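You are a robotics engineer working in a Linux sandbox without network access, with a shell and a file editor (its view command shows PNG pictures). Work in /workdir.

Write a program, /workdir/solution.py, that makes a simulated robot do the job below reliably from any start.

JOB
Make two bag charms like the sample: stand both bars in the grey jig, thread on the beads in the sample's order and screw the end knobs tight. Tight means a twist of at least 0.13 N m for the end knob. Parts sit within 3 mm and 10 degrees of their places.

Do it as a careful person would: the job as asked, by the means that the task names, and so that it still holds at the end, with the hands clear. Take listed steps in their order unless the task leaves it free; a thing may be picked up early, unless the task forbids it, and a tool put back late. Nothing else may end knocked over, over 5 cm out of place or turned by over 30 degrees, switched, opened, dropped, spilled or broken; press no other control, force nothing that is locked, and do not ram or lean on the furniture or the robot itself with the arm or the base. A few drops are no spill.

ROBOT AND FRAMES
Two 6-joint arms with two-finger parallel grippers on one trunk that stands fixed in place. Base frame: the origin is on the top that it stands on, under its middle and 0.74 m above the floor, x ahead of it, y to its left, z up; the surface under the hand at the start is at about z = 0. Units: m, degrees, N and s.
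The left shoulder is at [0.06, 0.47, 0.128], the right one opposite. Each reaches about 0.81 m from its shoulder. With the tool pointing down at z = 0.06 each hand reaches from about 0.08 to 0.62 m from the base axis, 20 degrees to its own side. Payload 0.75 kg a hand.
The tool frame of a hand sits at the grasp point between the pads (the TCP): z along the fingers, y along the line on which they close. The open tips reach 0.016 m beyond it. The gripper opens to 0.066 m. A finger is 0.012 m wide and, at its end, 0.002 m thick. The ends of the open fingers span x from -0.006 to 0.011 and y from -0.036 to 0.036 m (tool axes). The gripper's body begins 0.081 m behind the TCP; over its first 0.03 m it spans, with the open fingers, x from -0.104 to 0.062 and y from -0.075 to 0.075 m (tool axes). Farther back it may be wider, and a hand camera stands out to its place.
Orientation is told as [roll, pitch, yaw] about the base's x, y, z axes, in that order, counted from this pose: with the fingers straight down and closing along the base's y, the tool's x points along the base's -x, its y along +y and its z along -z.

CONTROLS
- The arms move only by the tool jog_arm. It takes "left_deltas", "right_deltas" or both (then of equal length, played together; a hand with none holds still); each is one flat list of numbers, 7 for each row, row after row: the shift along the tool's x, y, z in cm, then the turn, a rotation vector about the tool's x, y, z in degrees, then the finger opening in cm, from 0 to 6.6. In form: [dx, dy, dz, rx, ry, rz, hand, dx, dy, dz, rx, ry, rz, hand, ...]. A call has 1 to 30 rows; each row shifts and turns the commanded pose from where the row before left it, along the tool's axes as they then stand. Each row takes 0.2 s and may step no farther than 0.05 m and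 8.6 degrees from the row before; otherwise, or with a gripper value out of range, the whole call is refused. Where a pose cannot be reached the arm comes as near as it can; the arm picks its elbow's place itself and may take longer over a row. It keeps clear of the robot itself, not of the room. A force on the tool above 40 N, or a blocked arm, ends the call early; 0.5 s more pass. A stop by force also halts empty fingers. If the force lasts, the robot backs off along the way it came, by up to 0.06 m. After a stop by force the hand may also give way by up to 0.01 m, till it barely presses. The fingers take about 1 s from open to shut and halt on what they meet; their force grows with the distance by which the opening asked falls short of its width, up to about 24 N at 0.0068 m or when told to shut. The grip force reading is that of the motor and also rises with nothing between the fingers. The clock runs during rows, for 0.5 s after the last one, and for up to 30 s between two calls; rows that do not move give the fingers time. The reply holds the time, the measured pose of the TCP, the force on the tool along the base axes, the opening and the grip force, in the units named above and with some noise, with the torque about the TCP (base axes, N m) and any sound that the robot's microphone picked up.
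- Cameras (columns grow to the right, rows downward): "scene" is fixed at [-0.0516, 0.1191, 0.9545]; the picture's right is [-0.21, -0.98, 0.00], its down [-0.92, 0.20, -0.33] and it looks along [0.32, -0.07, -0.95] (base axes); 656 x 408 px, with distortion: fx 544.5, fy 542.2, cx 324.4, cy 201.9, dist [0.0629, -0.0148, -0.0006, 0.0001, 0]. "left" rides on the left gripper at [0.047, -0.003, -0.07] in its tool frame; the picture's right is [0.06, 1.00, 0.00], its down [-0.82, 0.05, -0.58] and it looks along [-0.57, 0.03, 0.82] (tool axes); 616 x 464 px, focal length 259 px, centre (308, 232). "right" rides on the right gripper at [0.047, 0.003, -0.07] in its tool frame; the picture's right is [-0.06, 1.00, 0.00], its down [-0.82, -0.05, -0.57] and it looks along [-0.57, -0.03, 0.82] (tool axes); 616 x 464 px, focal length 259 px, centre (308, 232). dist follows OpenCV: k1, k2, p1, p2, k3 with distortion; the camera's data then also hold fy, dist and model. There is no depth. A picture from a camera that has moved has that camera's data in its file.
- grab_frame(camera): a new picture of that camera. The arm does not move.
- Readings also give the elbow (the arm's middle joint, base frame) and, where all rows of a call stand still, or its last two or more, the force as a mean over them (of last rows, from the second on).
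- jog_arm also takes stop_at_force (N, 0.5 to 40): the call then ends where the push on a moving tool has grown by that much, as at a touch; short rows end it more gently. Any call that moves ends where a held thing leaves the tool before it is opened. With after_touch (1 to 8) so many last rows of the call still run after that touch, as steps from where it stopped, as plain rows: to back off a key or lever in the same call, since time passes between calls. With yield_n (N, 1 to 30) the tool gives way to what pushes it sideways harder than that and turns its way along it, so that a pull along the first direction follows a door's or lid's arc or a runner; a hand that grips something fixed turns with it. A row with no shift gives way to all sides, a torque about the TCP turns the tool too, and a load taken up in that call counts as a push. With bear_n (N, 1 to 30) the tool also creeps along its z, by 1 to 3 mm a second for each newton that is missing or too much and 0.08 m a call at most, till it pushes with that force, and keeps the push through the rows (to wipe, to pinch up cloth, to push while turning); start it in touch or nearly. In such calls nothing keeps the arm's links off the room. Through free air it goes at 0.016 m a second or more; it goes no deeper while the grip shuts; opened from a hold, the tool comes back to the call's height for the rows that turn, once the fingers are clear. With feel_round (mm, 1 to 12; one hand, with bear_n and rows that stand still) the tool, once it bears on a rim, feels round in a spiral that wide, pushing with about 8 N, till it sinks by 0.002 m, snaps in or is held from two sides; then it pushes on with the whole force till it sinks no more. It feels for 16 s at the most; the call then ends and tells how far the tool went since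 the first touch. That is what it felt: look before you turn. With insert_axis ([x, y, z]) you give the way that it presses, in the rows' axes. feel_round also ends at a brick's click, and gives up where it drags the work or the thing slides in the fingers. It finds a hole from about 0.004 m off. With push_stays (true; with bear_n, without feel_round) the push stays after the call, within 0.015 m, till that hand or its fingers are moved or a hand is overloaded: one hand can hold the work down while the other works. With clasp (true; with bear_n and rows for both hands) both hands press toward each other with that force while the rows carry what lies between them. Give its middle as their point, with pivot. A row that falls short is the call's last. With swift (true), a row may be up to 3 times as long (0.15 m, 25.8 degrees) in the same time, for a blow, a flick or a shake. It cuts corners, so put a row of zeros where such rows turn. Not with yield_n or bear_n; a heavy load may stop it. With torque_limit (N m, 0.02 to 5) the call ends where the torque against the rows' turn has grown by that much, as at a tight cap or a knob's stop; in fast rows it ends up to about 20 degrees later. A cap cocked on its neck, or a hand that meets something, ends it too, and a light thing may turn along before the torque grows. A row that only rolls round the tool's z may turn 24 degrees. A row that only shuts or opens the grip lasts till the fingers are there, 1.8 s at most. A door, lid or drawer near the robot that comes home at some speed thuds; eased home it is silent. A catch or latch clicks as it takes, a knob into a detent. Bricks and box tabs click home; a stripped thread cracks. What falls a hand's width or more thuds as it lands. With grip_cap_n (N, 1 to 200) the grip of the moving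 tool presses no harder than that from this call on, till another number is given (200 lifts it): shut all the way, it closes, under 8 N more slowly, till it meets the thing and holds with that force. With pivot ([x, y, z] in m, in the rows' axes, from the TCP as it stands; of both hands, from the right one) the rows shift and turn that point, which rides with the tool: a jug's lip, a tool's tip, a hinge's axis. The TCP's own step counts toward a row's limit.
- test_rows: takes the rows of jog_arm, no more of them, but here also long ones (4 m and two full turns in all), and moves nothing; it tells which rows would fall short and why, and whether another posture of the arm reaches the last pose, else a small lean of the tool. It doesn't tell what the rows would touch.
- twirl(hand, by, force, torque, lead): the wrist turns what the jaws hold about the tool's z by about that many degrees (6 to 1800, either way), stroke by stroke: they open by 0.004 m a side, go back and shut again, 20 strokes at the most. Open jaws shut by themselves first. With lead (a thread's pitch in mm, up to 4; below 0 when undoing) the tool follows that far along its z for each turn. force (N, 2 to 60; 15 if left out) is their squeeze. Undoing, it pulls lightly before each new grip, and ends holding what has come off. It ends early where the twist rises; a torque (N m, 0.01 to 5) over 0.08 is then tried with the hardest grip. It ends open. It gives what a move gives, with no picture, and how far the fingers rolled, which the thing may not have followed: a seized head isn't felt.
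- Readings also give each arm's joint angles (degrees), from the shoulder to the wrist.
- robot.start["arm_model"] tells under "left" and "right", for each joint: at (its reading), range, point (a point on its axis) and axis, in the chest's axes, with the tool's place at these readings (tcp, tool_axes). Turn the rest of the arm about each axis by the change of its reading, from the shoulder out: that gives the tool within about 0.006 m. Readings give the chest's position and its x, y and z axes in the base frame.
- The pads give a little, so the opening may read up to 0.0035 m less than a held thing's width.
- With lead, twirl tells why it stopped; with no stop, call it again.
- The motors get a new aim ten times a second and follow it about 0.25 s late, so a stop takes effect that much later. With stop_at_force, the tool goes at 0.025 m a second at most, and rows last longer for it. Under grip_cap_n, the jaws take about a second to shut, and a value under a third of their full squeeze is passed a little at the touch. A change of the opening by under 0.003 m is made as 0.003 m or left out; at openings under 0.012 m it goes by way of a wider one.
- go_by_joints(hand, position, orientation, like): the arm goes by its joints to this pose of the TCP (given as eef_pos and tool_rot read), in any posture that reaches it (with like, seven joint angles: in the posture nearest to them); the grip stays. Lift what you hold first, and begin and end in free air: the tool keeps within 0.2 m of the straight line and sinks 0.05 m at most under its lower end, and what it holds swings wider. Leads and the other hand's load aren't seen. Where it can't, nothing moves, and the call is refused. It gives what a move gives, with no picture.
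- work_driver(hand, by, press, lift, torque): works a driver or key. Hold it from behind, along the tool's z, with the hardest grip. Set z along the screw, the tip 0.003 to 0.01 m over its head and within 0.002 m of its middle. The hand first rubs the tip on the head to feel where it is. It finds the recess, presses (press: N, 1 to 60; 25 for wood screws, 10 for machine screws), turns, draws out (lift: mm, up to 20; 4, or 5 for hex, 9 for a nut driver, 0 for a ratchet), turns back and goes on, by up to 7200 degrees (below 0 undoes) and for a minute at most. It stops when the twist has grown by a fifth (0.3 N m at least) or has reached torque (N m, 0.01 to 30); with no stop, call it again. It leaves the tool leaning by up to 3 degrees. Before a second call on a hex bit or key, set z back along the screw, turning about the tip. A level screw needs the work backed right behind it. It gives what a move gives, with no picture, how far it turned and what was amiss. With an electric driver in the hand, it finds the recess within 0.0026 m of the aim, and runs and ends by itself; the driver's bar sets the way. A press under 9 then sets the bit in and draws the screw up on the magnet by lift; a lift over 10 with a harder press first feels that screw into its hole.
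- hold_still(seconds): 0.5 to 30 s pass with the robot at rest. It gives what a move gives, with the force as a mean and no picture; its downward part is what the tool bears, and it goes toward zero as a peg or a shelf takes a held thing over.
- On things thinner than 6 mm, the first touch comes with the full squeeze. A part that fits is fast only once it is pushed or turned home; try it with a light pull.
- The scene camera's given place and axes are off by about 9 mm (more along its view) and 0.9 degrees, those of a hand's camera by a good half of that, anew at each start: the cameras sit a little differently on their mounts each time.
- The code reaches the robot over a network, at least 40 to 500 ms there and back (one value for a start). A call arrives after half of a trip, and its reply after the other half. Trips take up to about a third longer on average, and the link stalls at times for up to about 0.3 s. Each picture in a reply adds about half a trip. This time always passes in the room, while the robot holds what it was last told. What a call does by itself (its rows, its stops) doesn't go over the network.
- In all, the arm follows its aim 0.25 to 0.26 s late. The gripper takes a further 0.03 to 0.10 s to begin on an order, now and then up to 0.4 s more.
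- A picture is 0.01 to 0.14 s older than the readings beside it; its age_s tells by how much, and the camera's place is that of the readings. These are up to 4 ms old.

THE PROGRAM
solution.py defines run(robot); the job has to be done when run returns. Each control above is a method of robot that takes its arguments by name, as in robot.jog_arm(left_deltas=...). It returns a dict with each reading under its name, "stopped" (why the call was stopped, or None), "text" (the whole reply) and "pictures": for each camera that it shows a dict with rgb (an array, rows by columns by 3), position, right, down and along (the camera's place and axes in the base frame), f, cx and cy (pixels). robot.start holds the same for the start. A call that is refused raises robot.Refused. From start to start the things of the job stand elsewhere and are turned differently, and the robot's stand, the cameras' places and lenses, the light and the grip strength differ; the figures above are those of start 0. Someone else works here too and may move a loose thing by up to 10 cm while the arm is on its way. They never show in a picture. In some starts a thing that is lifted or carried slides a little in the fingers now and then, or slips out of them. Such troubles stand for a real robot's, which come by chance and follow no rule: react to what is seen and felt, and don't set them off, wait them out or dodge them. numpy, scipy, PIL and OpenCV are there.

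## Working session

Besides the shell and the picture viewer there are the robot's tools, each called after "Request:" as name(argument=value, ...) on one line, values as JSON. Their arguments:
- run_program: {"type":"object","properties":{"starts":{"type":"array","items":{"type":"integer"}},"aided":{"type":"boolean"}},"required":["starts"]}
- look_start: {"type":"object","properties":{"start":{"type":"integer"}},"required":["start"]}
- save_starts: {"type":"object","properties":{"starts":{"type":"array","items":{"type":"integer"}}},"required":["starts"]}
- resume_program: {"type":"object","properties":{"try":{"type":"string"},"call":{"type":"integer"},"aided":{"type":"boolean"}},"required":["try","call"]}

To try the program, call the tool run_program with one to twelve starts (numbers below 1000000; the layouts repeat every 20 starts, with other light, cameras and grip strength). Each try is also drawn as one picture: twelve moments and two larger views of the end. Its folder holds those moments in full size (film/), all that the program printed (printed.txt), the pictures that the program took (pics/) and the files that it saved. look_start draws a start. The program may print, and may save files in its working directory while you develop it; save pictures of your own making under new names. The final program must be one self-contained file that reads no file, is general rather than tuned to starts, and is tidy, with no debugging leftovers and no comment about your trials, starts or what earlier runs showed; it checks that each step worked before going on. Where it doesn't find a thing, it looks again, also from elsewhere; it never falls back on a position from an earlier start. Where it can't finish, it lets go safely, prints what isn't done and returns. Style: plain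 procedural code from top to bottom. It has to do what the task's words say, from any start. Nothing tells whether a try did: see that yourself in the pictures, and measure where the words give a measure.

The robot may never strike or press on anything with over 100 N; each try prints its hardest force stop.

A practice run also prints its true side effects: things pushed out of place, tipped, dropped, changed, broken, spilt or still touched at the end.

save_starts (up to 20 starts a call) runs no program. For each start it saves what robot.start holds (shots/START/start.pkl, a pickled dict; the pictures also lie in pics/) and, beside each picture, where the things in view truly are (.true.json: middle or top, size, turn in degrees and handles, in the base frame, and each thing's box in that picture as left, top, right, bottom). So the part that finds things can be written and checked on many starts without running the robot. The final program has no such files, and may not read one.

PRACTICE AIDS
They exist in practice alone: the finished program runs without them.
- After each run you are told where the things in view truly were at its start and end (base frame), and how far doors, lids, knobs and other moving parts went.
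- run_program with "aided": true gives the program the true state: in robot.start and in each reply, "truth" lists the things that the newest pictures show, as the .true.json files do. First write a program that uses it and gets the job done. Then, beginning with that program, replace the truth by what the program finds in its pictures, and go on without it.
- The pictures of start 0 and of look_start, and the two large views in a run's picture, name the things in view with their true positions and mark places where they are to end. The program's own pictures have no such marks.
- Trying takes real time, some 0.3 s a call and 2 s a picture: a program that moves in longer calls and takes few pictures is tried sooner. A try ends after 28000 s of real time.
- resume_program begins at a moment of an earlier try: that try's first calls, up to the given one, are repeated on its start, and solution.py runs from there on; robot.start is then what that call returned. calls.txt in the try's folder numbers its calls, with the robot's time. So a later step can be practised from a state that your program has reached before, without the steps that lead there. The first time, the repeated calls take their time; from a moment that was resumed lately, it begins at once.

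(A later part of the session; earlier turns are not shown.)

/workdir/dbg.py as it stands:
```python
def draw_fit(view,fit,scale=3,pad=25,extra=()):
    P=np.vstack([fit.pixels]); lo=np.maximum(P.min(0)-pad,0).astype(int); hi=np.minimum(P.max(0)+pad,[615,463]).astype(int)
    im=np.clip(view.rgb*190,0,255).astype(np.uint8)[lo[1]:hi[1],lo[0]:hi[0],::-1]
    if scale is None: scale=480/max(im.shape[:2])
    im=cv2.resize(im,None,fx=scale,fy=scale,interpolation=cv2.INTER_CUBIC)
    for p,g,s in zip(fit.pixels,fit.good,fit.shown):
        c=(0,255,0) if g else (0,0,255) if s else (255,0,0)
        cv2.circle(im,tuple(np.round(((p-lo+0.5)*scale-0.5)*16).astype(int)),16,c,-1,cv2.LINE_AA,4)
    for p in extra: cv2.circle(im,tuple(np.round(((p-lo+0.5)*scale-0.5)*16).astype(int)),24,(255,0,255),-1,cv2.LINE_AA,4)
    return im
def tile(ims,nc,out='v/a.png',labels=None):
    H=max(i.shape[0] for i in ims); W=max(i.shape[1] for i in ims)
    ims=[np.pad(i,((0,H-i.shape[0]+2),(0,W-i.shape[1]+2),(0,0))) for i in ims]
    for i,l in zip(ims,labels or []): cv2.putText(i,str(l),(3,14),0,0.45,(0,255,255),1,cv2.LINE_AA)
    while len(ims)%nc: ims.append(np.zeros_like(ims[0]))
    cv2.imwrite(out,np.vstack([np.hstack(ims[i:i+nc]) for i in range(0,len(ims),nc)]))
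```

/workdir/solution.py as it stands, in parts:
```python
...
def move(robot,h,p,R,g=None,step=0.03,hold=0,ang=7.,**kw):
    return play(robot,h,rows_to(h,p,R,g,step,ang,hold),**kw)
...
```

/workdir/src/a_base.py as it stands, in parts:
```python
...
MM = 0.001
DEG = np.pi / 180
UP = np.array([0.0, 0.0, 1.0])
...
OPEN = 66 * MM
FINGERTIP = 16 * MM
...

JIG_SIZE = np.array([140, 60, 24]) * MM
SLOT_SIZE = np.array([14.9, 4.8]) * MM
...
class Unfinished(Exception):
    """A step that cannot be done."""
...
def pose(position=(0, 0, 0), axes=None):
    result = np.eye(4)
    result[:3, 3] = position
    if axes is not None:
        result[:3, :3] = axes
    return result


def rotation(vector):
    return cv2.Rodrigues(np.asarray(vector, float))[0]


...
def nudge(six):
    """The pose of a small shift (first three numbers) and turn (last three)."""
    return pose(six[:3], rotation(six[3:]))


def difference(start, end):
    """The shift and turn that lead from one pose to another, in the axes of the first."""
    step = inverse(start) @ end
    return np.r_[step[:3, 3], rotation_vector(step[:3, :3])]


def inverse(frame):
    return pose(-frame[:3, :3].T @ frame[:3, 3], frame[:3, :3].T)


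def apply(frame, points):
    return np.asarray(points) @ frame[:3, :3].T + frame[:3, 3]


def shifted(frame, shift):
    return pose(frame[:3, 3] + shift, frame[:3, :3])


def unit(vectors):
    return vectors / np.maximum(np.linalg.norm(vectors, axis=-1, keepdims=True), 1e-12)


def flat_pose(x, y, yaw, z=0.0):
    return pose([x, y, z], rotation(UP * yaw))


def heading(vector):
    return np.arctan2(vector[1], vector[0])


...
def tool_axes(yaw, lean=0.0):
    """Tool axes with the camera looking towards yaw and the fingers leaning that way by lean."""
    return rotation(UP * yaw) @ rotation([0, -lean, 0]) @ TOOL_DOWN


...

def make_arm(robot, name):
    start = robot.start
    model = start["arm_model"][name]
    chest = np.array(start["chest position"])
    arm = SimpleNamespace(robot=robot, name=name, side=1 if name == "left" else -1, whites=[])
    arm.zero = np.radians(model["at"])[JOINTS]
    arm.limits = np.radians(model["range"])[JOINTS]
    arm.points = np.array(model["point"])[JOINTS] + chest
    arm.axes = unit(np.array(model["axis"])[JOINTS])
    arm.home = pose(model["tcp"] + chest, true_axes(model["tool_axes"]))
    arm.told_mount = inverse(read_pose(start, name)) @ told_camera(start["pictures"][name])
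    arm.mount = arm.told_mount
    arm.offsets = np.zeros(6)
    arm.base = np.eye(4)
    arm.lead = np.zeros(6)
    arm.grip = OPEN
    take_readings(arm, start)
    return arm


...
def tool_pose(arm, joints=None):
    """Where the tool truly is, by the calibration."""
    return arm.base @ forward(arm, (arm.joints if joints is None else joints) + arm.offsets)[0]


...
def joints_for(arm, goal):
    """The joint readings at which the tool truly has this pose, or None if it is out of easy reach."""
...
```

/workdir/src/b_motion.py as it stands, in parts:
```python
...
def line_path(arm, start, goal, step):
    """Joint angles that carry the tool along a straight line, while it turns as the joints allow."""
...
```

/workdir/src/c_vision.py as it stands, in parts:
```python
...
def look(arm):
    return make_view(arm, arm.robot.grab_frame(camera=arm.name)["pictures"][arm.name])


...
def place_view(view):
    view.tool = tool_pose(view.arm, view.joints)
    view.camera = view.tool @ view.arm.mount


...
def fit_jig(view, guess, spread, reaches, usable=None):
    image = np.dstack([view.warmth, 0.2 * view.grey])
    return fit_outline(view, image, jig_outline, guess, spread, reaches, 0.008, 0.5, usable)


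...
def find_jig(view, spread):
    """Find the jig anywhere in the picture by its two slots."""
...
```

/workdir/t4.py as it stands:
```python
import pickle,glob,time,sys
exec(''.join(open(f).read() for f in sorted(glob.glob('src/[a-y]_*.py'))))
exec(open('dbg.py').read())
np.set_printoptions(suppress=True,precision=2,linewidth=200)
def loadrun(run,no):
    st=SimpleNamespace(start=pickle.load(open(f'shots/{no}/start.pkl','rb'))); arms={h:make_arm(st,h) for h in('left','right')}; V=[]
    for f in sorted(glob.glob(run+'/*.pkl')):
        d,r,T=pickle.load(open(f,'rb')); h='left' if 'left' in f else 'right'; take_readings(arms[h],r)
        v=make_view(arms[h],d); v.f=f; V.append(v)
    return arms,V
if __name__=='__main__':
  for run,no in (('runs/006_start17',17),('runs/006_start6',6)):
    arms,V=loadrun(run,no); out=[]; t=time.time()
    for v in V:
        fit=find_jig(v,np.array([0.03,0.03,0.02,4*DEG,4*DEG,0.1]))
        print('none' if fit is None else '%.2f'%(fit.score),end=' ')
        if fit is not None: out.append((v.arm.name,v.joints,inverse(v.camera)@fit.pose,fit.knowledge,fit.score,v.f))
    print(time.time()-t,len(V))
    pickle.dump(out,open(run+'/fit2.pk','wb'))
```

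```bash
cd /workdir; cat > src/b_motion2.py <<'E'


# ---------------------------------------------------------------- keeping clear

def hand_boxes(opening, overhang=0.0):
    """Boxes in the tool's frame that hold the fingers, a thing that juts out of them, the body and the camera."""
    depths = np.array([0, 10, 22, 36, 52, 72, 97]) * MM
    boxes = []
    for near, far in zip(depths, depths[1:]):
        side = min(opening / 2 + 2 * MM + 0.48 * far, 75 * MM)
        boxes.append([[-6 * MM - 0.38 * far, -side, FINGERTIP - far], [9 * MM + 0.15 * far, side, FINGERTIP - near]])
    boxes.append([[-8 * MM, -8 * MM, 0], [8 * MM, 8 * MM, FINGERTIP + overhang]])
    boxes.append([[-0.104, -0.075, -0.2], [0.062, 0.075, -0.081]])
    boxes.append([[0.045, -0.023, -0.09], [0.066, 0.023, -0.058]])
    boxes.append([[0.03, -0.023, -0.102], [0.078, 0.023, -0.07]])
    return np.array(boxes)


def lowest_point(frame, boxes):
    return frame[2, 3] + np.minimum(boxes[:, 0] * frame[2, :3], boxes[:, 1] * frame[2, :3]).sum(axis=1).min()


def clearance(frame, boxes, points):
    """How far the hand is from the nearest of these points; below zero, how deep it is in them."""
    near = points[np.linalg.norm(points - frame[:3, 3], axis=1) < 0.22]
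    local = apply(inverse(frame), near)[:, None]
    outside = np.maximum(boxes[:, 0] - local, local - boxes[:, 1])
    gaps = np.linalg.norm(np.maximum(outside, 0), axis=2) + np.minimum(outside.max(axis=2), 0)
    return gaps.min(initial=0.1)


def obstacles(room, *left_out):
    return np.vstack([np.zeros((0, 3))] + [points for name, points in room.items() if name not in left_out])


def block_points(frame, size, middle=(0, 0)):
    """Points all over a block that stands on the table."""
    spans = [np.linspace(-side / 2, side / 2, int(side / 0.012) + 2) for side in size]
    points = np.stack(np.meshgrid(*spans), axis=-1).reshape(-1, 3) + [*middle, size[2] / 2 - frame[2, 3]]
    return apply(frame, points)


def post_points(place, radius, top):
    heights = np.arange(top, 0, -0.01)
    ring = radius * np.array([[np.cos(angle), np.sin(angle)] for angle in np.arange(6) * np.pi / 3])
    return np.array([[*(place[:2] + offset), height] for offset in ring for height in heights])


def raised(arm, frame, height):
    """The pose at this height over the given one, or nearer to the shoulder where that is out of reach."""
    inward = unit((arm.points[1] - frame[:3, 3]) * [1, 1, 0])
    for pull in np.arange(0, 0.2, 0.015):
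        higher = shifted(frame, UP * max(height - frame[2, 3], 0) + inward * pull)
        if joints_for(arm, higher) is not None:
            return higher
    return None


def travel(arm, goal, overhang=0.0):
    """Go up, across and down to the goal, as low as the things on the way allow."""
    boxes = hand_boxes(max(arm.grip, arm.width), overhang)
    points = obstacles(arm.room)
    start = tool_pose(arm)
    best = None
    for height in [max(start[2, 3], goal[2, 3]), 0.1, 0.135, 0.17, 0.205, 0.24, 0.28]:
        if height < max(start[2, 3], goal[2, 3]):
            continue
        stops = [raised(arm, start, height), raised(arm, goal, height)]
        if any(stop is None for stop in stops):
            continue
        way = [tool_pose(arm, joints) for joints in line_path(arm, *(joints_for(arm, stop) for stop in stops), 0.02)]
        room = min(min(clearance(frame, boxes, points), lowest_point(frame, boxes) - arm.room_floor) for frame in way)
        if best is None or room > best[0]:
            best = room, stops
        if room > 15 * MM:
            break
    stops = [] if best is None else [stop for stop, end in zip(best[1], (start, goal))
                                     if np.linalg.norm(stop[:3, 3] - end[:3, 3]) > 5 * MM]
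    if not move(arm, *stops, goal):
        raise Unfinished(f"the {arm.name} hand was stopped on its way")


def park(arm):
    travel(arm, pose([0.32, arm.side * 0.4, 0.29], tool_axes(0)))
E
cat > src/e_calib.py <<'E'


# ---------------------------------------------------------------- looking around

def camera_on(arm, point, axes, distance, sight=(-0.25, 0, 0.97)):
    """The tool's pose from which its camera sees the point well clear of the fingers."""
    return pose(point - axes @ (unit(np.array(sight)) * distance + arm.mount[:3, 3]), axes)


def look_from_above(arm, place):
    """A picture of this place on the table, taken from above everything that stands on it."""
    point = np.array([place[0], place[1], 0.0])
    outward = heading(point - arm.points[1])
    for lean in np.arange(-10, 50, 5) * DEG:
        for distance in np.arange(0.26, 0.45, 0.02):
            goal = camera_on(arm, point, tool_axes(outward, lean), distance)
            if lowest_point(goal, hand_boxes(OPEN)) > SKY:
                break
        if joints_for(arm, goal) is not None:
            travel(arm, goal)
            break
    return look(arm)


def search(arm, finder, near, what):
    """Look at the places round the given one, the nearest first, until the finder finds its thing."""
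    places = [np.array([x, y]) for x in (0.12, 0.26, 0.4) for y in arm.side * np.array([-0.05, 0.1, 0.26])]
    for place in [near[:2]] + sorted(places, key=lambda place: np.linalg.norm(place - near[:2])):
        found = finder(look_from_above(arm, place))
        if found is not None:
            return found
    raise Unfinished(f"{what} is not to be seen")


# ---------------------------------------------------------------- calibrating an arm

def calibration_poses(arm, jig, count, generator):
    """Poses that show the jig and differ as much as they can."""
    outward = heading(jig[:3, 3] - arm.points[1])
    poses, angles = [], []
    while len(poses) < 60:
        tilt = rotation(UP * outward) @ (generator.uniform([-22, -40, 0], [22, 25, 0]) * DEG)
        axes = rotation(tilt) @ tool_axes(outward + generator.uniform(-100, 100) * DEG)
        sight = [generator.uniform(-0.3, -0.1), generator.uniform(-0.3, 0.3), 1]
        goal = camera_on(arm, jig[:3, 3], axes, generator.uniform(0.2, 0.36), sight)
        steep = (axes @ unit(np.array(sight)))[2] < -np.cos(42 * DEG)
        if steep and goal[0, 3] > 0.13 and lowest_point(goal, hand_boxes(OPEN)) > SKY:
            joints = joints_for(arm, goal)
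            if joints is not None and joints[2] > 25 * DEG:
                poses.append(goal)
                angles.append(joints * [2, 2, 1.5, 1.5, 1.5, 0.6])
    angles = np.array(angles)
    chosen = [int(np.argmax(angles[:, 5]))]
    while len(chosen) < count:
        chosen.append(int(np.linalg.norm(angles[:, None] - angles[chosen], axis=2).min(axis=1).argmax()))
    chosen.sort(key=lambda k: angles[k, 5])
    return [poses[k] for k in chosen]


def sighting(view, fit):
    """What one picture tells: where the jig lies before the camera, and how much each number weighs."""
    doubt = np.linalg.inv(fit.knowledge + np.eye(6)) + np.diag(np.square([0.25 * MM] * 3 + [0.1 * DEG] * 3))
    return SimpleNamespace(view=view, seen=inverse(view.camera) @ fit.pose,
                           weights=np.linalg.cholesky(np.linalg.inv(doubt)).T)


def sighting_miss(arm, item, jig):
    found = tool_pose(arm, item.view.joints) @ arm.mount @ item.seen
    return item.weights @ difference(found, jig if found[:3, 0] @ jig[:3, 0] > 0 else jig @ flat_pose(0, 0, np.pi))


def fit_arm(arm, sightings, jig, jig_doubt):
    """Find the errors of the joints, the camera's mount and the arm's foot that explain all sightings."""
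    spread = np.r_[np.radians([3, 1, 1, 5, 2, 2]), [5 * MM] * 3, [0.6 * DEG] * 3, [5 * MM] * 3, [0.4 * DEG] * 3,
                   jig_doubt, jig_doubt, 8 * jig_doubt]

    def adopt(numbers):
        errors = numbers * spread
        arm.offsets, arm.mount, arm.base = errors[:6], arm.told_mount @ nudge(errors[6:12]), nudge(errors[12:18])
        return jig @ flat_pose(*errors[18:])

    def misses(numbers):
        moved = adopt(numbers)
        each = [sighting_miss(arm, item, moved) for item in sightings]
        return np.concatenate([miss / (1 + miss @ miss / 25) ** 0.3 for miss in each] + [numbers])

    jig = adopt(least_squares(misses, np.zeros(21), method="lm").x)
    for item in sightings:
        place_view(item.view)
    return jig


def calibrate(arm, jig=None):
    """Learn where the hand and its camera truly are by looking at the jig from many sides."""
    rough = np.array([0.03, 0.03, 0.02, 4 * DEG, 4 * DEG, 0.1])
    close = np.array([2 * MM] * 3 + [0.7 * DEG] * 3)
    generator = np.random.default_rng(0)
    for attempt in range(3):
        seen = search(arm, lambda view: find_jig(view, rough), WORK_MIDDLE if jig is None else jig[:3, 3], "the jig")
        seen = level(seen.pose, JIG_SIZE[2])
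        known = jig is not None and np.linalg.norm(seen[:3, 3] - jig[:3, 3]) < 0.06 and attempt == 0
        views = []
        for goal in calibration_poses(arm, seen, 10, generator):
            travel(arm, goal)
            views.append(look(arm))
        fits = [(view, find_jig(view, rough)) for view in views]
        sightings = [sighting(view, fit) for view, fit in fits if fit is not None]
        if len(sightings) < 6:
            continue
        found = fit_arm(arm, sightings, jig if known else seen, 2 * MM if known else 50 * MM)
        fits = [(view, fit_jig(view, found, close, (3, 2, 2))) for view in views]
        sightings = [sighting(view, fit) for view, fit in fits if fit.score > 0.7]
        if len(sightings) >= 8:
            return fit_arm(arm, sightings, found, 2 * MM if known else 50 * MM), views
    raise Unfinished(f"the {arm.name} arm cannot be calibrated")
E
python - <<'E'
s=open('/workdir/src/a_base.py').read()
s=s.replace("JIG_SIZE =","SKY = 0.185\nWORK_MIDDLE = np.array([0.25, -0.04, 0.0])\n\nJIG_SIZE =",1)
s=s.replace('''def heading(vector):''','''def level(frame, height):
    return flat_pose(frame[0, 3], frame[1, 3], heading(frame[:3, 0]), height)


def heading(vector):''')
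s=s.replace("def make_arm(robot, name):","def make_arm(robot, name, room):").replace("side=1 if name == \"left\" else -1, whites=[])","side=1 if name == \"left\" else -1, whites=[])\n    arm.room, arm.room_floor = room, SKY - 0.02")
open('/workdir/src/a_base.py','w').write(s)
E
sed -i 's/make_arm(st,h)/make_arm(st,h,{})/' t4.py
mkdir -p dev; cat > dev/hooks.py <<'E'


# ================================================================ development hooks
import pickle, time, traceback, inspect
np.set_printoptions(suppress=True, precision=2, linewidth=220)
DEV = SimpleNamespace(views=[], calls=0, t=0.0, truth={}, log=[], start=None)
class Proxy:
    def __init__(s, robot): s.r = robot; s.start = robot.start; s.Refused = robot.Refused
    def __getattr__(s, name):
        def call(**kw):
            reply = getattr(s.r, name)(**kw); DEV.calls += 1
            DEV.t = reply.get('time_s', DEV.t); DEV.reply = reply
            if reply.get('stopped'): print('   [call %d stopped: %s]' % (DEV.calls, reply['stopped']))
            return reply
        return call
def arm_state(arm): return {k: (list(v) if k == 'whites' else v) for k, v in vars(arm).items() if k not in ('robot', 'room')}
_make_view = make_view
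def make_view(arm, picture):
    view = _make_view(arm, picture)
    tag = '/'.join(f.function for f in reversed(inspect.stack(0)[2:6]) if f.function not in ('run', 'dev_run', '<module>', 'job_run', 'look'))
    p = {k: picture[k] for k in ('position', 'right', 'down', 'along', 'f', 'cx', 'cy')}
    p['png'] = cv2.imencode('.jpg' if False else '.png', np.asarray(picture['rgb']), [cv2.IMWRITE_PNG_COMPRESSION, 1])[1]
    view.index = len(DEV.views); DEV.views.append(1)
    with open('views.pk', 'ab') as f: pickle.dump(dict(picture=p, arm=arm_state(arm), tag=tag, call=DEV.calls, t=DEV.t, truth=DEV.reply.get('truth')), f)
    return view
def say(*a): print('[%d %.0fs v%d]' % (DEV.calls, DEV.t, len(DEV.views) - 1), *a)
def show_cal(arm):
    m = difference(arm.told_mount, arm.mount); b = difference(np.eye(4), arm.base)
    say(arm.name, 'dq', arm.offsets / DEG, 'cam', m[:3] / MM, m[3:] / DEG, 'base', b[:3] / MM, b[3:] / DEG)
def truth(robot, name): return [t for t in robot.start['truth'] if t['name'] == name]
E
cat > dev/e1.py <<'E'
def run(robot):
    robot = Proxy(robot); room = {}
    left, right = make_arm(robot, 'left', room), make_arm(robot, 'right', room)
    park(left)
    jig, views = calibrate(right); show_cal(right); say(jig[:3,3]/MM, heading(jig[:3,0])/DEG, truth(robot,'beading jig'))
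    for p in ([0.12,-0.25],[0.26,-0.2],[0.4,-0.2],[0.4,-0.05]): look_from_above(right, np.array(p))
    for name in ('bar holder','sample charm'):
        for t in truth(robot,name): look_from_above(right, np.array(t['centre']))
    park(right)
    jig, views = calibrate(left, jig); show_cal(left); say(jig[:3,3]/MM, heading(jig[:3,0])/DEG)
    for p in ([0.28,0.2],[0.26,0.1],[0.4,0.26]): look_from_above(left, np.array(p))
    park(left); say('end')
E
cat > build.sh <<'E'
#!/bin/bash
# build.sh [dev files...]
cat src/[a-y]_*.py "$@" > solution.py; python -c "import ast;ast.parse(open('solution.py').read())"
E
chmod +x build.sh; ./build.sh dev/hooks.py dev/e1.py
```

```text
(no output)
```

Request:
run_program(starts=[0,12,5,18], aided=true)

```text
start 0: the program ran to its end; ended at 111 s after 61 calls; force stops 0; side effects: none; picture: runs/009_start0/film.png
truly, at the start (base frame, m): beading jig middle [0.217, -0.044, 0.012], turned 161.0 degrees; charm bar middle [0.18, -0.156, 0.055], turned -86.0 degrees; teal bead middle [0.38, 0.209, 0.011], turned 89.0 degrees; white bead middle [0.379, 0.123, 0.009], turned 89.0 degrees; pink bead middle [0.288, 0.21, 0.012], turned 89.0 degrees; yellow bead middle [0.287, 0.124, 0.009], turned 89.0 degrees; blue bead middle [0.288, 0.167, 0.011], turned 89.0 degrees; charm bar middle [0.184, -0.206, 0.055], turned -86.0 degrees; teal bead middle [0.335, 0.253, 0.011], turned 89.0 degrees; white bead middle [0.334, 0.167, 0.009], turned 89.0 degrees; pink bead middle [0.333, 0.124, 0.012], turned 89.0 degrees; yellow bead middle [0.289, 0.253, 0.009], turned 89.0 degrees; blue bead middle [0.38, 0.166, 0.011], turned 89.0 degrees; end knob middle [0.334, -0.214, 0.008], turned 105.0 degrees; end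 knob middle [0.401, -0.242, 0.008], turned 149.0 degrees; red bead middle [0.334, 0.21, 0.012], turned 89.0 degrees
truly, at the end (base frame, m): beading jig middle [0.217, -0.044, 0.012], turned 161.0 degrees; charm bar middle [0.18, -0.156, 0.055], turned -86.0 degrees; teal bead middle [0.38, 0.209, 0.011], turned 89.0 degrees; white bead middle [0.379, 0.123, 0.009], turned 89.0 degrees; pink bead middle [0.288, 0.21, 0.012], turned 89.0 degrees; yellow bead middle [0.287, 0.124, 0.009], turned 89.0 degrees; blue bead middle [0.288, 0.167, 0.011], turned 89.0 degrees; charm bar middle [0.184, -0.206, 0.055], turned -86.0 degrees; teal bead middle [0.335, 0.253, 0.011], turned 89.0 degrees; white bead middle [0.334, 0.167, 0.009], turned 89.0 degrees; pink bead middle [0.333, 0.124, 0.012], turned 89.0 degrees; yellow bead middle [0.289, 0.253, 0.009], turned 89.0 degrees; blue bead middle [0.38, 0.166, 0.011], turned 89.0 degrees; end knob middle [0.334, -0.214, 0.008], turned 105.0 degrees; end knob middle [0.401, -0.242, 0.008], turned 149.0 degrees; rack side middle [0.312, -0.455, 0.085], turned -90.0 degrees
[23 41s v10] right dq [-0.06 -0.18  0.53  1.99 -0.92 -0.8 ] cam [-0.87 -3.05  2.98] [ 0.14  0.03 -0.05] base [ 0.02 -0.01  1.03] [-0.21 -0.2  -0.  ]
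[23 41s v10] [212.96 -41.6   24.  ] 161.28068505742732 [{'name': 'beading jig', 'centre': [0.217, -0.044, 0.012], 'size': [0.14, 0.06, 0.024], 'yaw': 161.0, 'tilt': 0, 'foot_top_z': [0.0, 0.024]}]
[54 98s v25] left dq [-0.41 -0.02  0.27  1.59 -0.3   2.53] cam [ 2.55 -4.53 -3.07] [-0.61  0.41 -0.03] base [-1.24  3.26  1.2 ] [-0.24 -0.19  0.09]
[54 98s v25] [213.49 -42.66  24.  ] 160.80607418401746
[61 111s v28] end

start 12: the program ran to its end; ended at 136 s after 69 calls; force stops 0; side effects: none; picture: runs/009_start12/film.png
truly, at the start (base frame, m): beading jig middle [0.159, -0.142, 0.012], turned -95.0 degrees; charm bar middle [0.302, -0.057, 0.055], turned -73.0 degrees; teal bead middle [0.246, 0.192, 0.011], turned 72.0 degrees; white bead middle [0.221, 0.109, 0.009], turned 72.0 degrees; pink bead middle [0.159, 0.219, 0.012], turned 72.0 degrees; yellow bead middle [0.133, 0.137, 0.009], turned 72.0 degrees; blue bead middle [0.146, 0.178, 0.011], turned 72.0 degrees; charm bar middle [0.317, -0.105, 0.055], turned -73.0 degrees; teal bead middle [0.216, 0.246, 0.011], turned 72.0 degrees; white bead middle [0.19, 0.164, 0.009], turned 72.0 degrees; pink bead middle [0.177, 0.123, 0.012], turned 72.0 degrees; yellow bead middle [0.172, 0.26, 0.009], turned 72.0 degrees; blue bead middle [0.234, 0.151, 0.011], turned 72.0 degrees; end knob middle [0.247, -0.172, 0.008], turned 104.0 degrees; end knob middle [0.2, -0.29, 0.008], turned 171.0 degrees; bar holder middle [0.309, -0.081, 0.011], turned -73.0 degrees
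truly, at the end (base frame, m): beading jig middle [0.159, -0.142, 0.012], turned -95.0 degrees; charm bar middle [0.302, -0.057, 0.055], turned -73.0 degrees; teal bead middle [0.246, 0.192, 0.011], turned 72.0 degrees; white bead middle [0.221, 0.109, 0.009], turned 72.0 degrees; pink bead middle [0.159, 0.219, 0.012], turned 72.0 degrees; yellow bead middle [0.133, 0.137, 0.009], turned 72.0 degrees; blue bead middle [0.146, 0.178, 0.011], turned 72.0 degrees; charm bar middle [0.317, -0.105, 0.055], turned -73.0 degrees; teal bead middle [0.216, 0.246, 0.011], turned 72.0 degrees; white bead middle [0.19, 0.164, 0.009], turned 72.0 degrees; pink bead middle [0.177, 0.123, 0.012], turned 72.0 degrees; yellow bead middle [0.172, 0.26, 0.009], turned 72.0 degrees; blue bead middle [0.234, 0.151, 0.011], turned 72.0 degrees; end knob middle [0.247, -0.172, 0.008], turned 104.0 degrees; end knob middle [0.2, -0.29, 0.008], turned 171.0 degrees; rack side middle [0.312, -0.455, 0.085], turned -90.0 degrees
[29 55s v13] right dq [-0.05 -0.01 -0.17  2.18  0.77 -2.23] cam [ 1.94  2.27 -1.96] [-0.06  0.48  0.07] base [ 0.02 -0.01  0.62] [0.07 0.15 0.  ]
[29 55s v13] [ 153.58 -138.52   24.  ] -94.25950665879641 [{'name': 'beading jig', 'centre': [0.159, -0.142, 0.012], 'size': [0.14, 0.06, 0.024], 'yaw': -95.0, 'tilt': 0, 'foot_top_z': [0.0, 0.024]}]
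[62 120s v29] left dq [-0.38 -0.05  0.04  1.78  0.65 -2.48] cam [-0.33 -1.33  0.15] [ 0.16 -0.22  0.12] base [-0.96  3.14  0.47] [-0.03 -0.09  0.08]
[62 120s v29] [ 154.08 -139.54   24.  ] -95.11538464234177
[69 136s v32] end

start 5: the program ran to its end; ended at 94 s after 63 calls; force stops 0; side effects: none; picture: runs/009_start5/film.png
truly, at the start (base frame, m): beading jig middle [0.159, -0.07, 0.012], turned -74.0 degrees; charm bar middle [0.27, -0.13, 0.055], turned -108.0 degrees; teal bead middle [0.307, 0.182, 0.011], turned 105.0 degrees; white bead middle [0.33, 0.099, 0.009], turned 105.0 degrees; pink bead middle [0.219, 0.158, 0.012], turned 105.0 degrees; yellow bead middle [0.241, 0.075, 0.009], turned 105.0 degrees; blue bead middle [0.23, 0.117, 0.011], turned 105.0 degrees; charm bar middle [0.255, -0.178, 0.055], turned -108.0 degrees; teal bead middle [0.252, 0.212, 0.011], turned 105.0 degrees; white bead middle [0.274, 0.129, 0.009], turned 105.0 degrees; pink bead middle [0.286, 0.087, 0.012], turned 105.0 degrees; yellow bead middle [0.207, 0.2, 0.009], turned 105.0 degrees; blue bead middle [0.319, 0.141, 0.011], turned 105.0 degrees; end knob middle [0.456, -0.053, 0.008], turned 30.0 degrees; end knob middle [0.391, -0.187, 0.008], turned -110.0 degrees; sample charm middle [0.385, -0.046, 0.075], turned -81.0 degrees
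truly, at the end (base frame, m): beading jig middle [0.159, -0.07, 0.012], turned -74.0 degrees; charm bar middle [0.27, -0.13, 0.055], turned -108.0 degrees; teal bead middle [0.307, 0.182, 0.011], turned 105.0 degrees; white bead middle [0.33, 0.099, 0.009], turned 105.0 degrees; pink bead middle [0.219, 0.158, 0.012], turned 105.0 degrees; yellow bead middle [0.241, 0.075, 0.009], turned 105.0 degrees; blue bead middle [0.23, 0.117, 0.011], turned 105.0 degrees; charm bar middle [0.255, -0.178, 0.055], turned -108.0 degrees; teal bead middle [0.252, 0.212, 0.011], turned 105.0 degrees; white bead middle [0.274, 0.129, 0.009], turned 105.0 degrees; pink bead middle [0.286, 0.087, 0.012], turned 105.0 degrees; yellow bead middle [0.207, 0.2, 0.009], turned 105.0 degrees; blue bead middle [0.319, 0.141, 0.011], turned 105.0 degrees; end knob middle [0.456, -0.053, 0.008], turned 30.0 degrees; end knob middle [0.391, -0.187, 0.008], turned -110.0 degrees; rack side middle [0.312, -0.455, 0.085], turned -90.0 degrees
[23 34s v10] right dq [ 0.03  0.36  0.13 -0.68 -2.83  0.01] cam [-0.28 -4.18  0.75] [0.26 0.02 0.02] base [-0.01  0.   -0.02] [-0.31 -0.3  -0.  ]
[23 34s v10] [166.76 -69.05  24.  ] -73.83144226828107 [{'name': 'beading jig', 'centre': [0.159, -0.07, 0.012], 'size': [0.14, 0.06, 0.024], 'yaw': -74.0, 'tilt': 0, 'foot_top_z': [0.0, 0.024]}]
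[56 82s v26] left dq [-0.06  0.24 -0.32 -1.62 -0.3  -0.81] cam [-5.23 -3.35 -5.78] [-0.48 -0.5  -0.18] base [ 0.72 -0.96  0.68] [ 0.04  0.04 -0.04]
[56 82s v26] [166.37 -68.76  24.  ] -73.16017693834837
[63 94s v29] end

start 18: the program ran to its end; ended at 101 s after 61 calls; force stops 0; side effects: none; picture: runs/009_start18/film.png
truly, at the start (base frame, m): beading jig middle [0.291, -0.018, 0.012], turned -105.0 degrees; charm bar middle [0.308, -0.186, 0.055], turned -78.0 degrees; teal bead middle [0.27, 0.211, 0.011], turned 67.0 degrees; white bead middle [0.237, 0.131, 0.009], turned 67.0 degrees; pink bead middle [0.185, 0.246, 0.012], turned 67.0 degrees; yellow bead middle [0.152, 0.167, 0.009], turned 67.0 degrees; blue bead middle [0.169, 0.206, 0.011], turned 67.0 degrees; charm bar middle [0.319, -0.235, 0.055], turned -78.0 degrees; teal bead middle [0.244, 0.268, 0.011], turned 67.0 degrees; white bead middle [0.211, 0.189, 0.009], turned 67.0 degrees; pink bead middle [0.194, 0.149, 0.012], turned 67.0 degrees; yellow bead middle [0.202, 0.286, 0.009], turned 67.0 degrees; blue bead middle [0.253, 0.171, 0.011], turned 67.0 degrees; end knob middle [0.173, -0.094, 0.008], turned -87.0 degrees; end knob middle [0.036, -0.264, 0.008], turned -16.0 degrees; rack side middle [0.262, -0.455, 0.085], turned -90.0 degrees
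truly, at the end (base frame, m): beading jig middle [0.291, -0.018, 0.012], turned -105.0 degrees; charm bar middle [0.308, -0.186, 0.055], turned -78.0 degrees; teal bead middle [0.27, 0.211, 0.011], turned 67.0 degrees; white bead middle [0.237, 0.131, 0.009], turned 67.0 degrees; pink bead middle [0.185, 0.246, 0.012], turned 67.0 degrees; yellow bead middle [0.152, 0.167, 0.009], turned 67.0 degrees; blue bead middle [0.169, 0.206, 0.011], turned 67.0 degrees; charm bar middle [0.319, -0.235, 0.055], turned -78.0 degrees; teal bead middle [0.244, 0.268, 0.011], turned 67.0 degrees; white bead middle [0.211, 0.189, 0.009], turned 67.0 degrees; pink bead middle [0.194, 0.149, 0.012], turned 67.0 degrees; yellow bead middle [0.202, 0.286, 0.009], turned 67.0 degrees; blue bead middle [0.253, 0.171, 0.011], turned 67.0 degrees; end knob middle [0.173, -0.094, 0.008], turned -87.0 degrees; end knob middle [0.036, -0.264, 0.008], turned -16.0 degrees; rack side middle [0.262, -0.455, 0.085], turned -90.0 degrees
[23 36s v10] right dq [-0.16  0.02  0.07  2.98 -2.37 -4.69] cam [-3.56 -8.65 -9.92] [-0.38  0.28 -0.27] base [ 0.04 -0.02  2.34] [ 0.25 -0.07 -0.  ]
[23 36s v10] [292.92 -12.38  24.  ] -104.05010034213713 [{'name': 'beading jig', 'centre': [0.291, -0.018, 0.012], 'size': [0.14, 0.06, 0.024], 'yaw': -105.0, 'tilt': 0, 'foot_top_z': [0.0, 0.024]}]
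[54 88s v25] left dq [ 1.58  0.26  0.25 -3.86 -2.96  2.24] cam [-1.82 -2.61 -5.38] [ 0.14  0.02 -0.21] base [-2.75  2.85 -0.98] [ 0.   -0.29  0.14]
[54 88s v25] [294.06 -13.2   24.  ] -105.09564112950657
[61 101s v28] end
```

```bash
cd /workdir; cat > off.py <<'E'
import pickle,glob,time,sys,json
exec(''.join(open(f).read() for f in sorted(glob.glob('src/[a-y]_*.py'))))
exec(open('dbg.py').read())
np.set_printoptions(suppress=True,precision=2,linewidth=200)
def raw(run):
    run=glob.glob('runs/'+run+'*')[0] if not run.startswith('runs/') else run
    out=[]
    with open(run+'/views.pk','rb') as f:
        while True:
            try: out.append(pickle.load(f))
            except EOFError: return out
def load(run,idx=None,tag=None):
    R=raw(run); last={r['arm']['name']:r['arm'] for r in R}; V={}
    for k,r in enumerate(R):
        if idx is not None and k not in idx: continue
        if tag is not None and tag not in r['tag']: continue
        a=dict(r['arm']); 
        if not a['offsets'].any():
            for key in('offsets','mount','base'): a[key]=last[a['name']][key]
        a['whites']=list(a['whites'][:-1] if len(a['whites'])<12 else a['whites'])
        arm=SimpleNamespace(**a,room={}); p=dict(r['picture']); p['rgb']=cv2.imdecode(p['png'],1)
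        v=make_view(arm,p); v.tag=r['tag']; v.index=k; v.call=r['call']; v.truth=r['truth']; v.raw=p['rgb']; v.t=r['t']; V[k]=v
    return V
def bgr(v): return np.ascontiguousarray(v.raw[:,:,::-1])
def shown(v): return np.clip(v.rgb*190,0,255).astype(np.uint8)[:,:,::-1].copy()
def crop(v,c,half,scale,im=None,pts=(),col=(0,255,0)):
    im=bgr(v) if im is None else im; hx,hy=(half,half) if np.isscalar(half) else half
    x0,y0=int(np.clip(c[0]-hx,0,616-2*hx)),int(np.clip(c[1]-hy,0,464-2*hy))
    o=cv2.resize(im[y0:y0+2*hy,x0:x0+2*hx],None,fx=scale,fy=scale,interpolation=cv2.INTER_CUBIC)
    if o.ndim==2: o=cv2.cvtColor(o,cv2.COLOR_GRAY2BGR)
    for k,p in enumerate(pts): cv2.circle(o,tuple(np.round(((np.array(p)-[x0,y0]+0.5)*scale-0.5)*16).astype(int)),16,col if isinstance(col,tuple) else col[k],-1,cv2.LINE_AA,4)
    return o
if __name__=='__main__':
    run=sys.argv[1]
    if len(sys.argv)==2:
        for k,r in enumerate(raw(run)): print(k,r['call'],r['arm']['name'],r['tag'])
    else:
        nc=int(sys.argv[2]); sc=float(sys.argv[3]); idx=[]
        for a in sys.argv[4:]: idx+=list(range(int(a.split('-')[0]),int(a.split('-')[-1])+1))
        V=load(run,idx); tile([cv2.resize(bgr(V[k]),None,fx=sc,fy=sc,interpolation=cv2.INTER_AREA) for k in idx if k in V],nc,labels=['%d c%d %s'%(k,V[k].call,V[k].tag[-30:]) for k in idx if k in V])
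E
python off.py 009_start12 4 0.7 0-19 30-32
```

```text
(no output)
```

View /workdir/v/a.png

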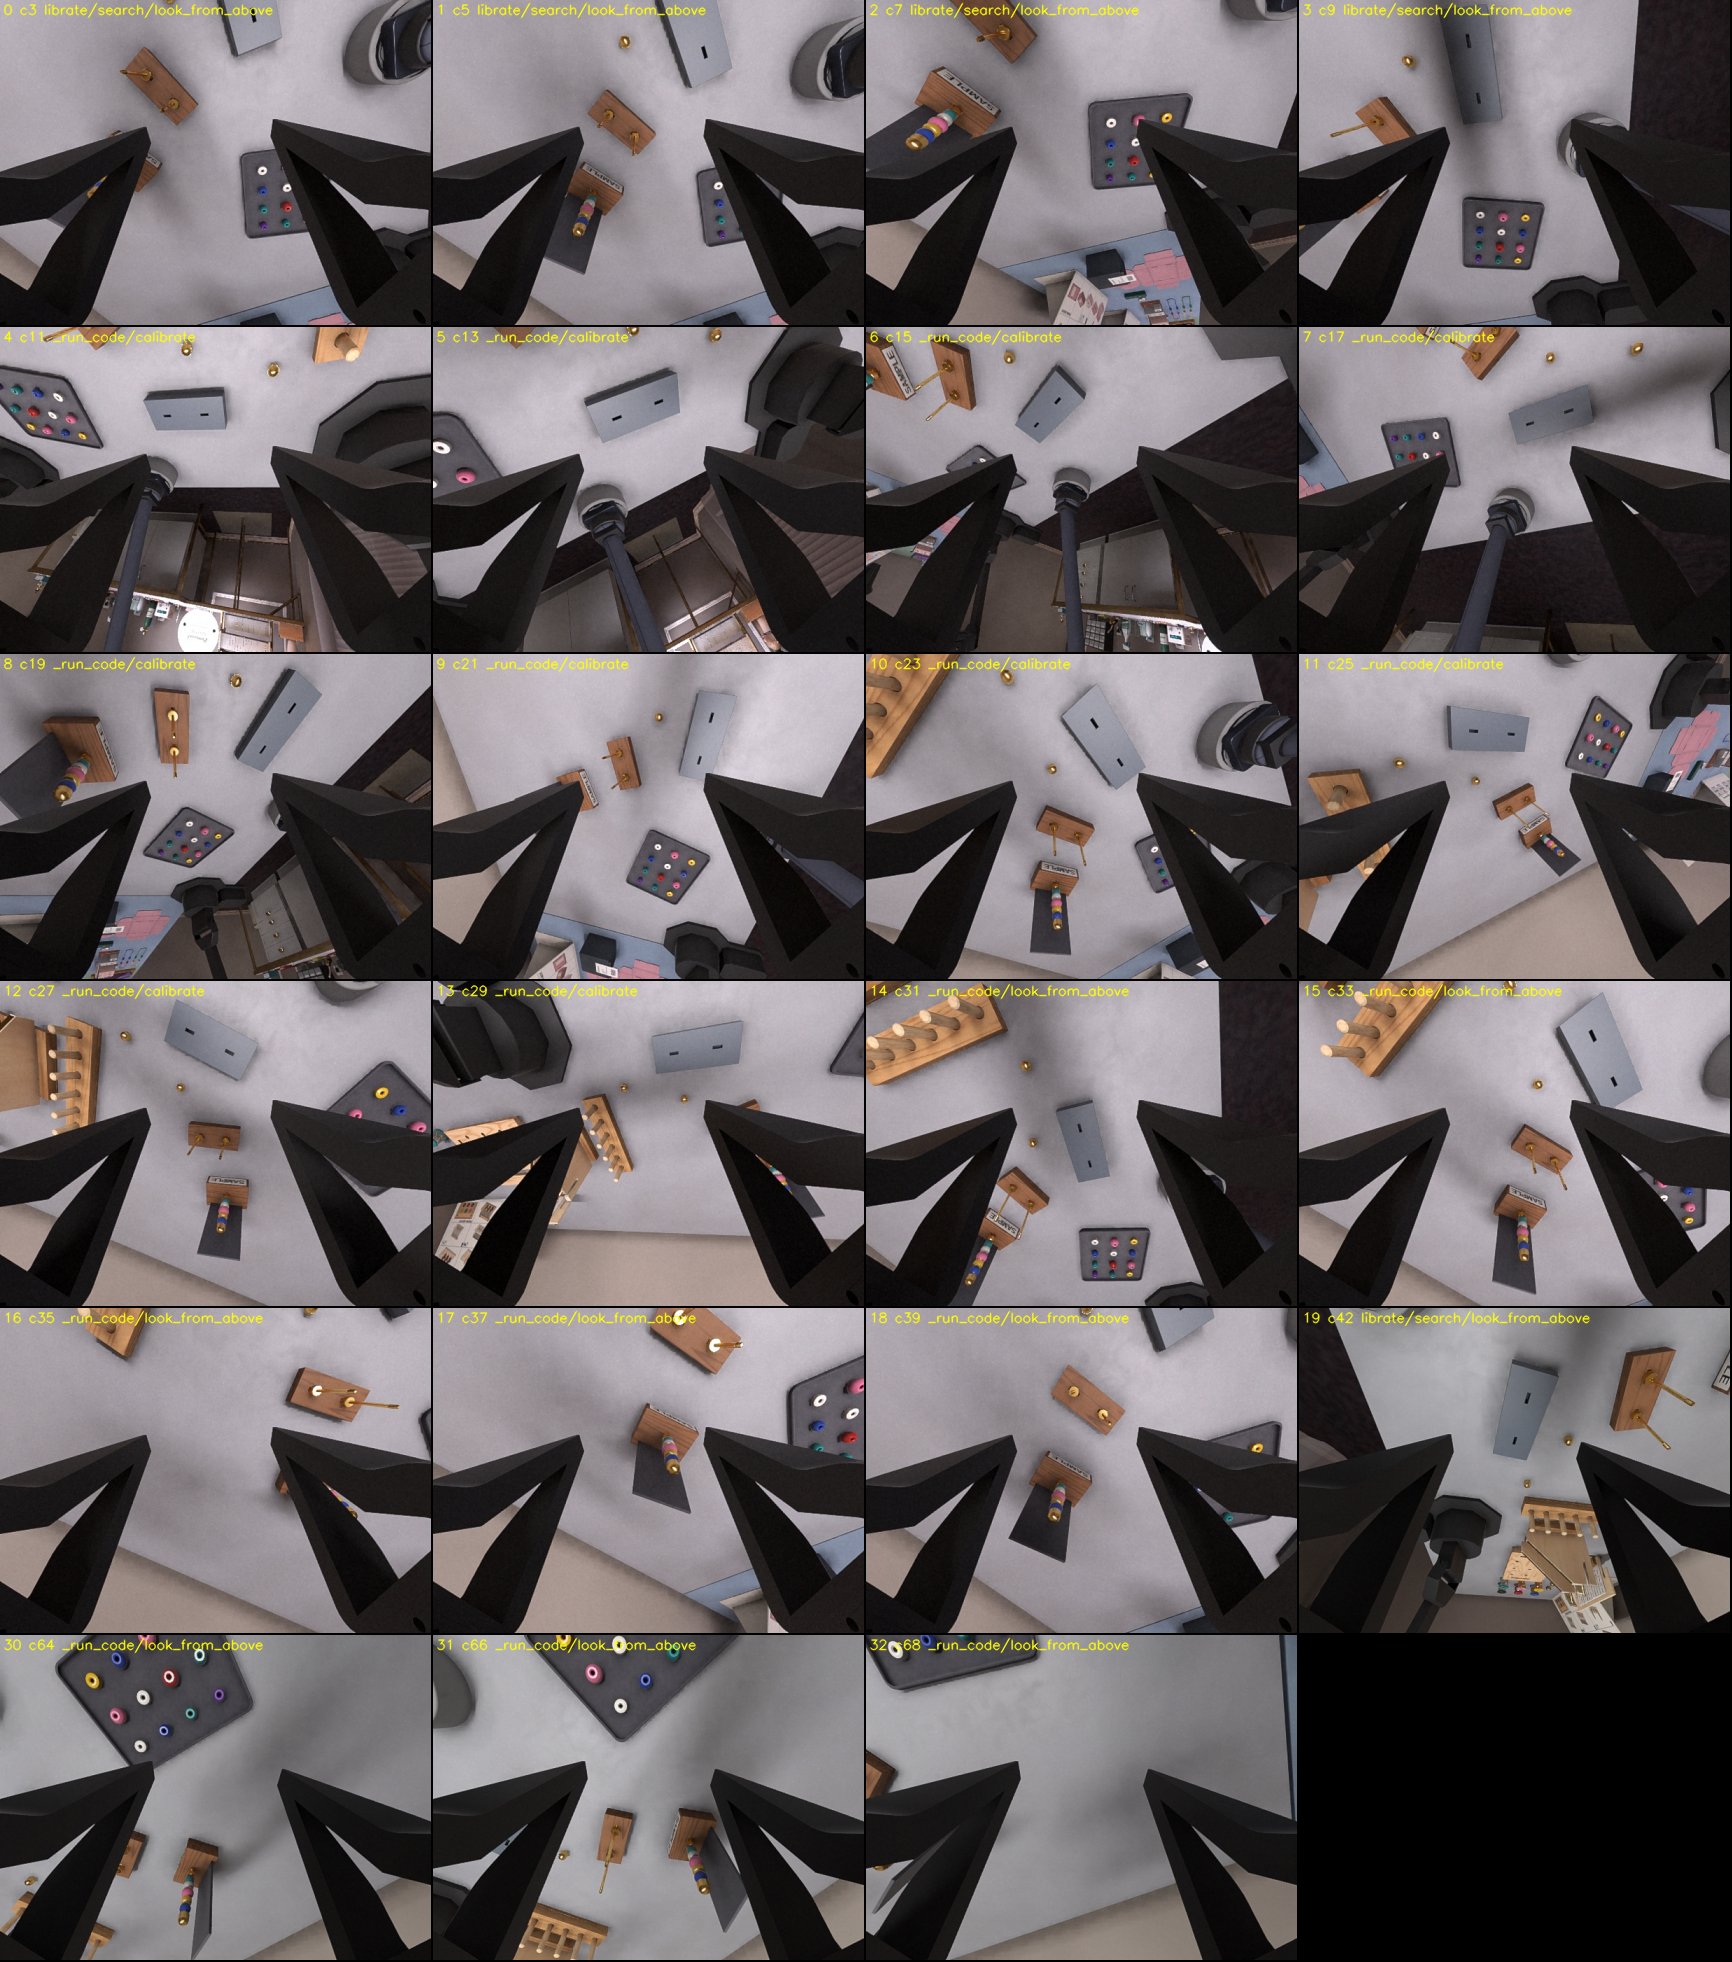

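```bash
cd /workdir; cat > t7.py <<'E'
from off import *
def alltruth(n):
    T={}
    for f in sorted(glob.glob(f'shots/{n}/pics/*.true.json')):
        J=json.load(open(f)); J=J if isinstance(J,list) else J.get('things',J)
        for t in J: T[(t['name'],tuple(t['centre']))]=t
    return list(T.values())
if __name__=='__main__':
  seen=set()
  for n in range(20):
    T=alltruth(n)
    for t in T:
        if t['name'] not in seen and 'bead' not in t['name'][-4:]: seen.add(t['name']); print(t['name'],t['size'],t['foot_top_z'],t['centre'],t['yaw'])
  for n in range(20):
    T=alltruth(n); print(n,'knobs',[t['centre'][:2] for t in T if t['name']=='end knob'],'sample',[(t['centre'][:2],t['yaw']) for t in T if t['name']=='sample charm'],'rack',[t['centre'][:2] for t in T if t['name'].startswith('rack')][:2])
  V=load('009_start12',[2,8,10,17,18,19,30,31])
  tile([crop(V[2],(110,170),110,2.2),crop(V[8],(110,150),110,2.2),crop(V[10],(270,350),110,2.2),crop(V[17],(330,200),110,2.2),crop(V[18],(280,270),110,2.2),crop(V[30],(280,360),110,2.2),crop(V[31],(380,320),110,2.2),crop(V[19],(500,120),110,2.2)],4)
E
python t7.py
```

```text
beading jig [0.14, 0.06, 0.024] [0.0, 0.024] [0.217, -0.044, 0.012] 161.0
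charm bar [0.014, 0.014, 0.098] [0.006, 0.104] [0.18, -0.156, 0.055] -86.0
end knob [0.015, 0.015, 0.016] [0.0, 0.016] [0.334, -0.214, 0.008] 105.0
bar holder [0.1, 0.045, 0.022] [0.0, 0.022] [0.23, -0.172, 0.011] -65.0
sample charm [0.09, 0.06, 0.15] [0.0, 0.15] [0.352, -0.071, 0.075] -90.0
rack side [0.01, 0.16, 0.159] [0.005, 0.164] [0.262, -0.455, 0.085] -90.0
rack peg [0.012, 0.012, 0.066] [0.006, 0.072] [0.405, -0.365, 0.039] 90.0
0 knobs [[0.334, -0.214], [0.401, -0.242]] sample [] rack []
1 knobs [[0.213, -0.08], [0.373, -0.252]] sample [] rack []
2 knobs [[0.264, -0.144], [0.371, -0.3]] sample [([0.352, -0.071], -90.0)] rack []
3 knobs [[0.368, -0.206], [0.255, -0.311]] sample [([0.477, -0.057], -87.0)] rack []
4 knobs [[0.325, -0.111], [0.189, -0.261]] sample [([0.436, -0.052], -99.0)] rack []
5 knobs [[0.456, -0.053], [0.391, -0.187]] sample [([0.385, -0.046], -81.0)] rack []
6 knobs [[0.39, -0.151], [0.287, -0.186]] sample [] rack []
7 knobs [[0.268, -0.066], [0.116, -0.108]] sample [([0.394, -0.043], -55.0)] rack []
8 knobs [[0.305, -0.096], [0.403, -0.153]] sample [([0.38, -0.031], -67.0)] rack []
9 knobs [[0.253, -0.221], [0.341, -0.147]] sample [([0.481, -0.034], -108.0)] rack []
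10 knobs [[0.278, -0.16], [0.281, -0.218]] sample [] rack [[0.262, -0.455]]
11 knobs [[0.362, 0.05], [0.299, -0.194]] sample [] rack [[0.312, -0.425]]
12 knobs [[0.247, -0.172], [0.2, -0.29]] sample [] rack []
13 knobs [[0.161, -0.094], [0.261, -0.288]] sample [] rack [[0.312, -0.455], [0.312, -0.525]]
14 knobs [[0.383, -0.104], [0.306, -0.316]] sample [([0.469, -0.054], -124.0)] rack []
15 knobs [[0.246, -0.198], [0.326, -0.271]] sample [([0.402, -0.021], -126.0)] rack []
16 knobs [[0.247, -0.163], [0.247, -0.292]] sample [([0.409, -0.093], -59.0)] rack []
17 knobs [[0.383, -0.102], [0.211, -0.131]] sample [([0.368, -0.004], -78.0)] rack []
18 knobs [[0.173, -0.094], [0.036, -0.264]] sample [] rack [[0.262, -0.455]]
19 knobs [[0.288, -0.15], [0.327, -0.283]] sample [([0.454, -0.013], -98.0)] rack []
```

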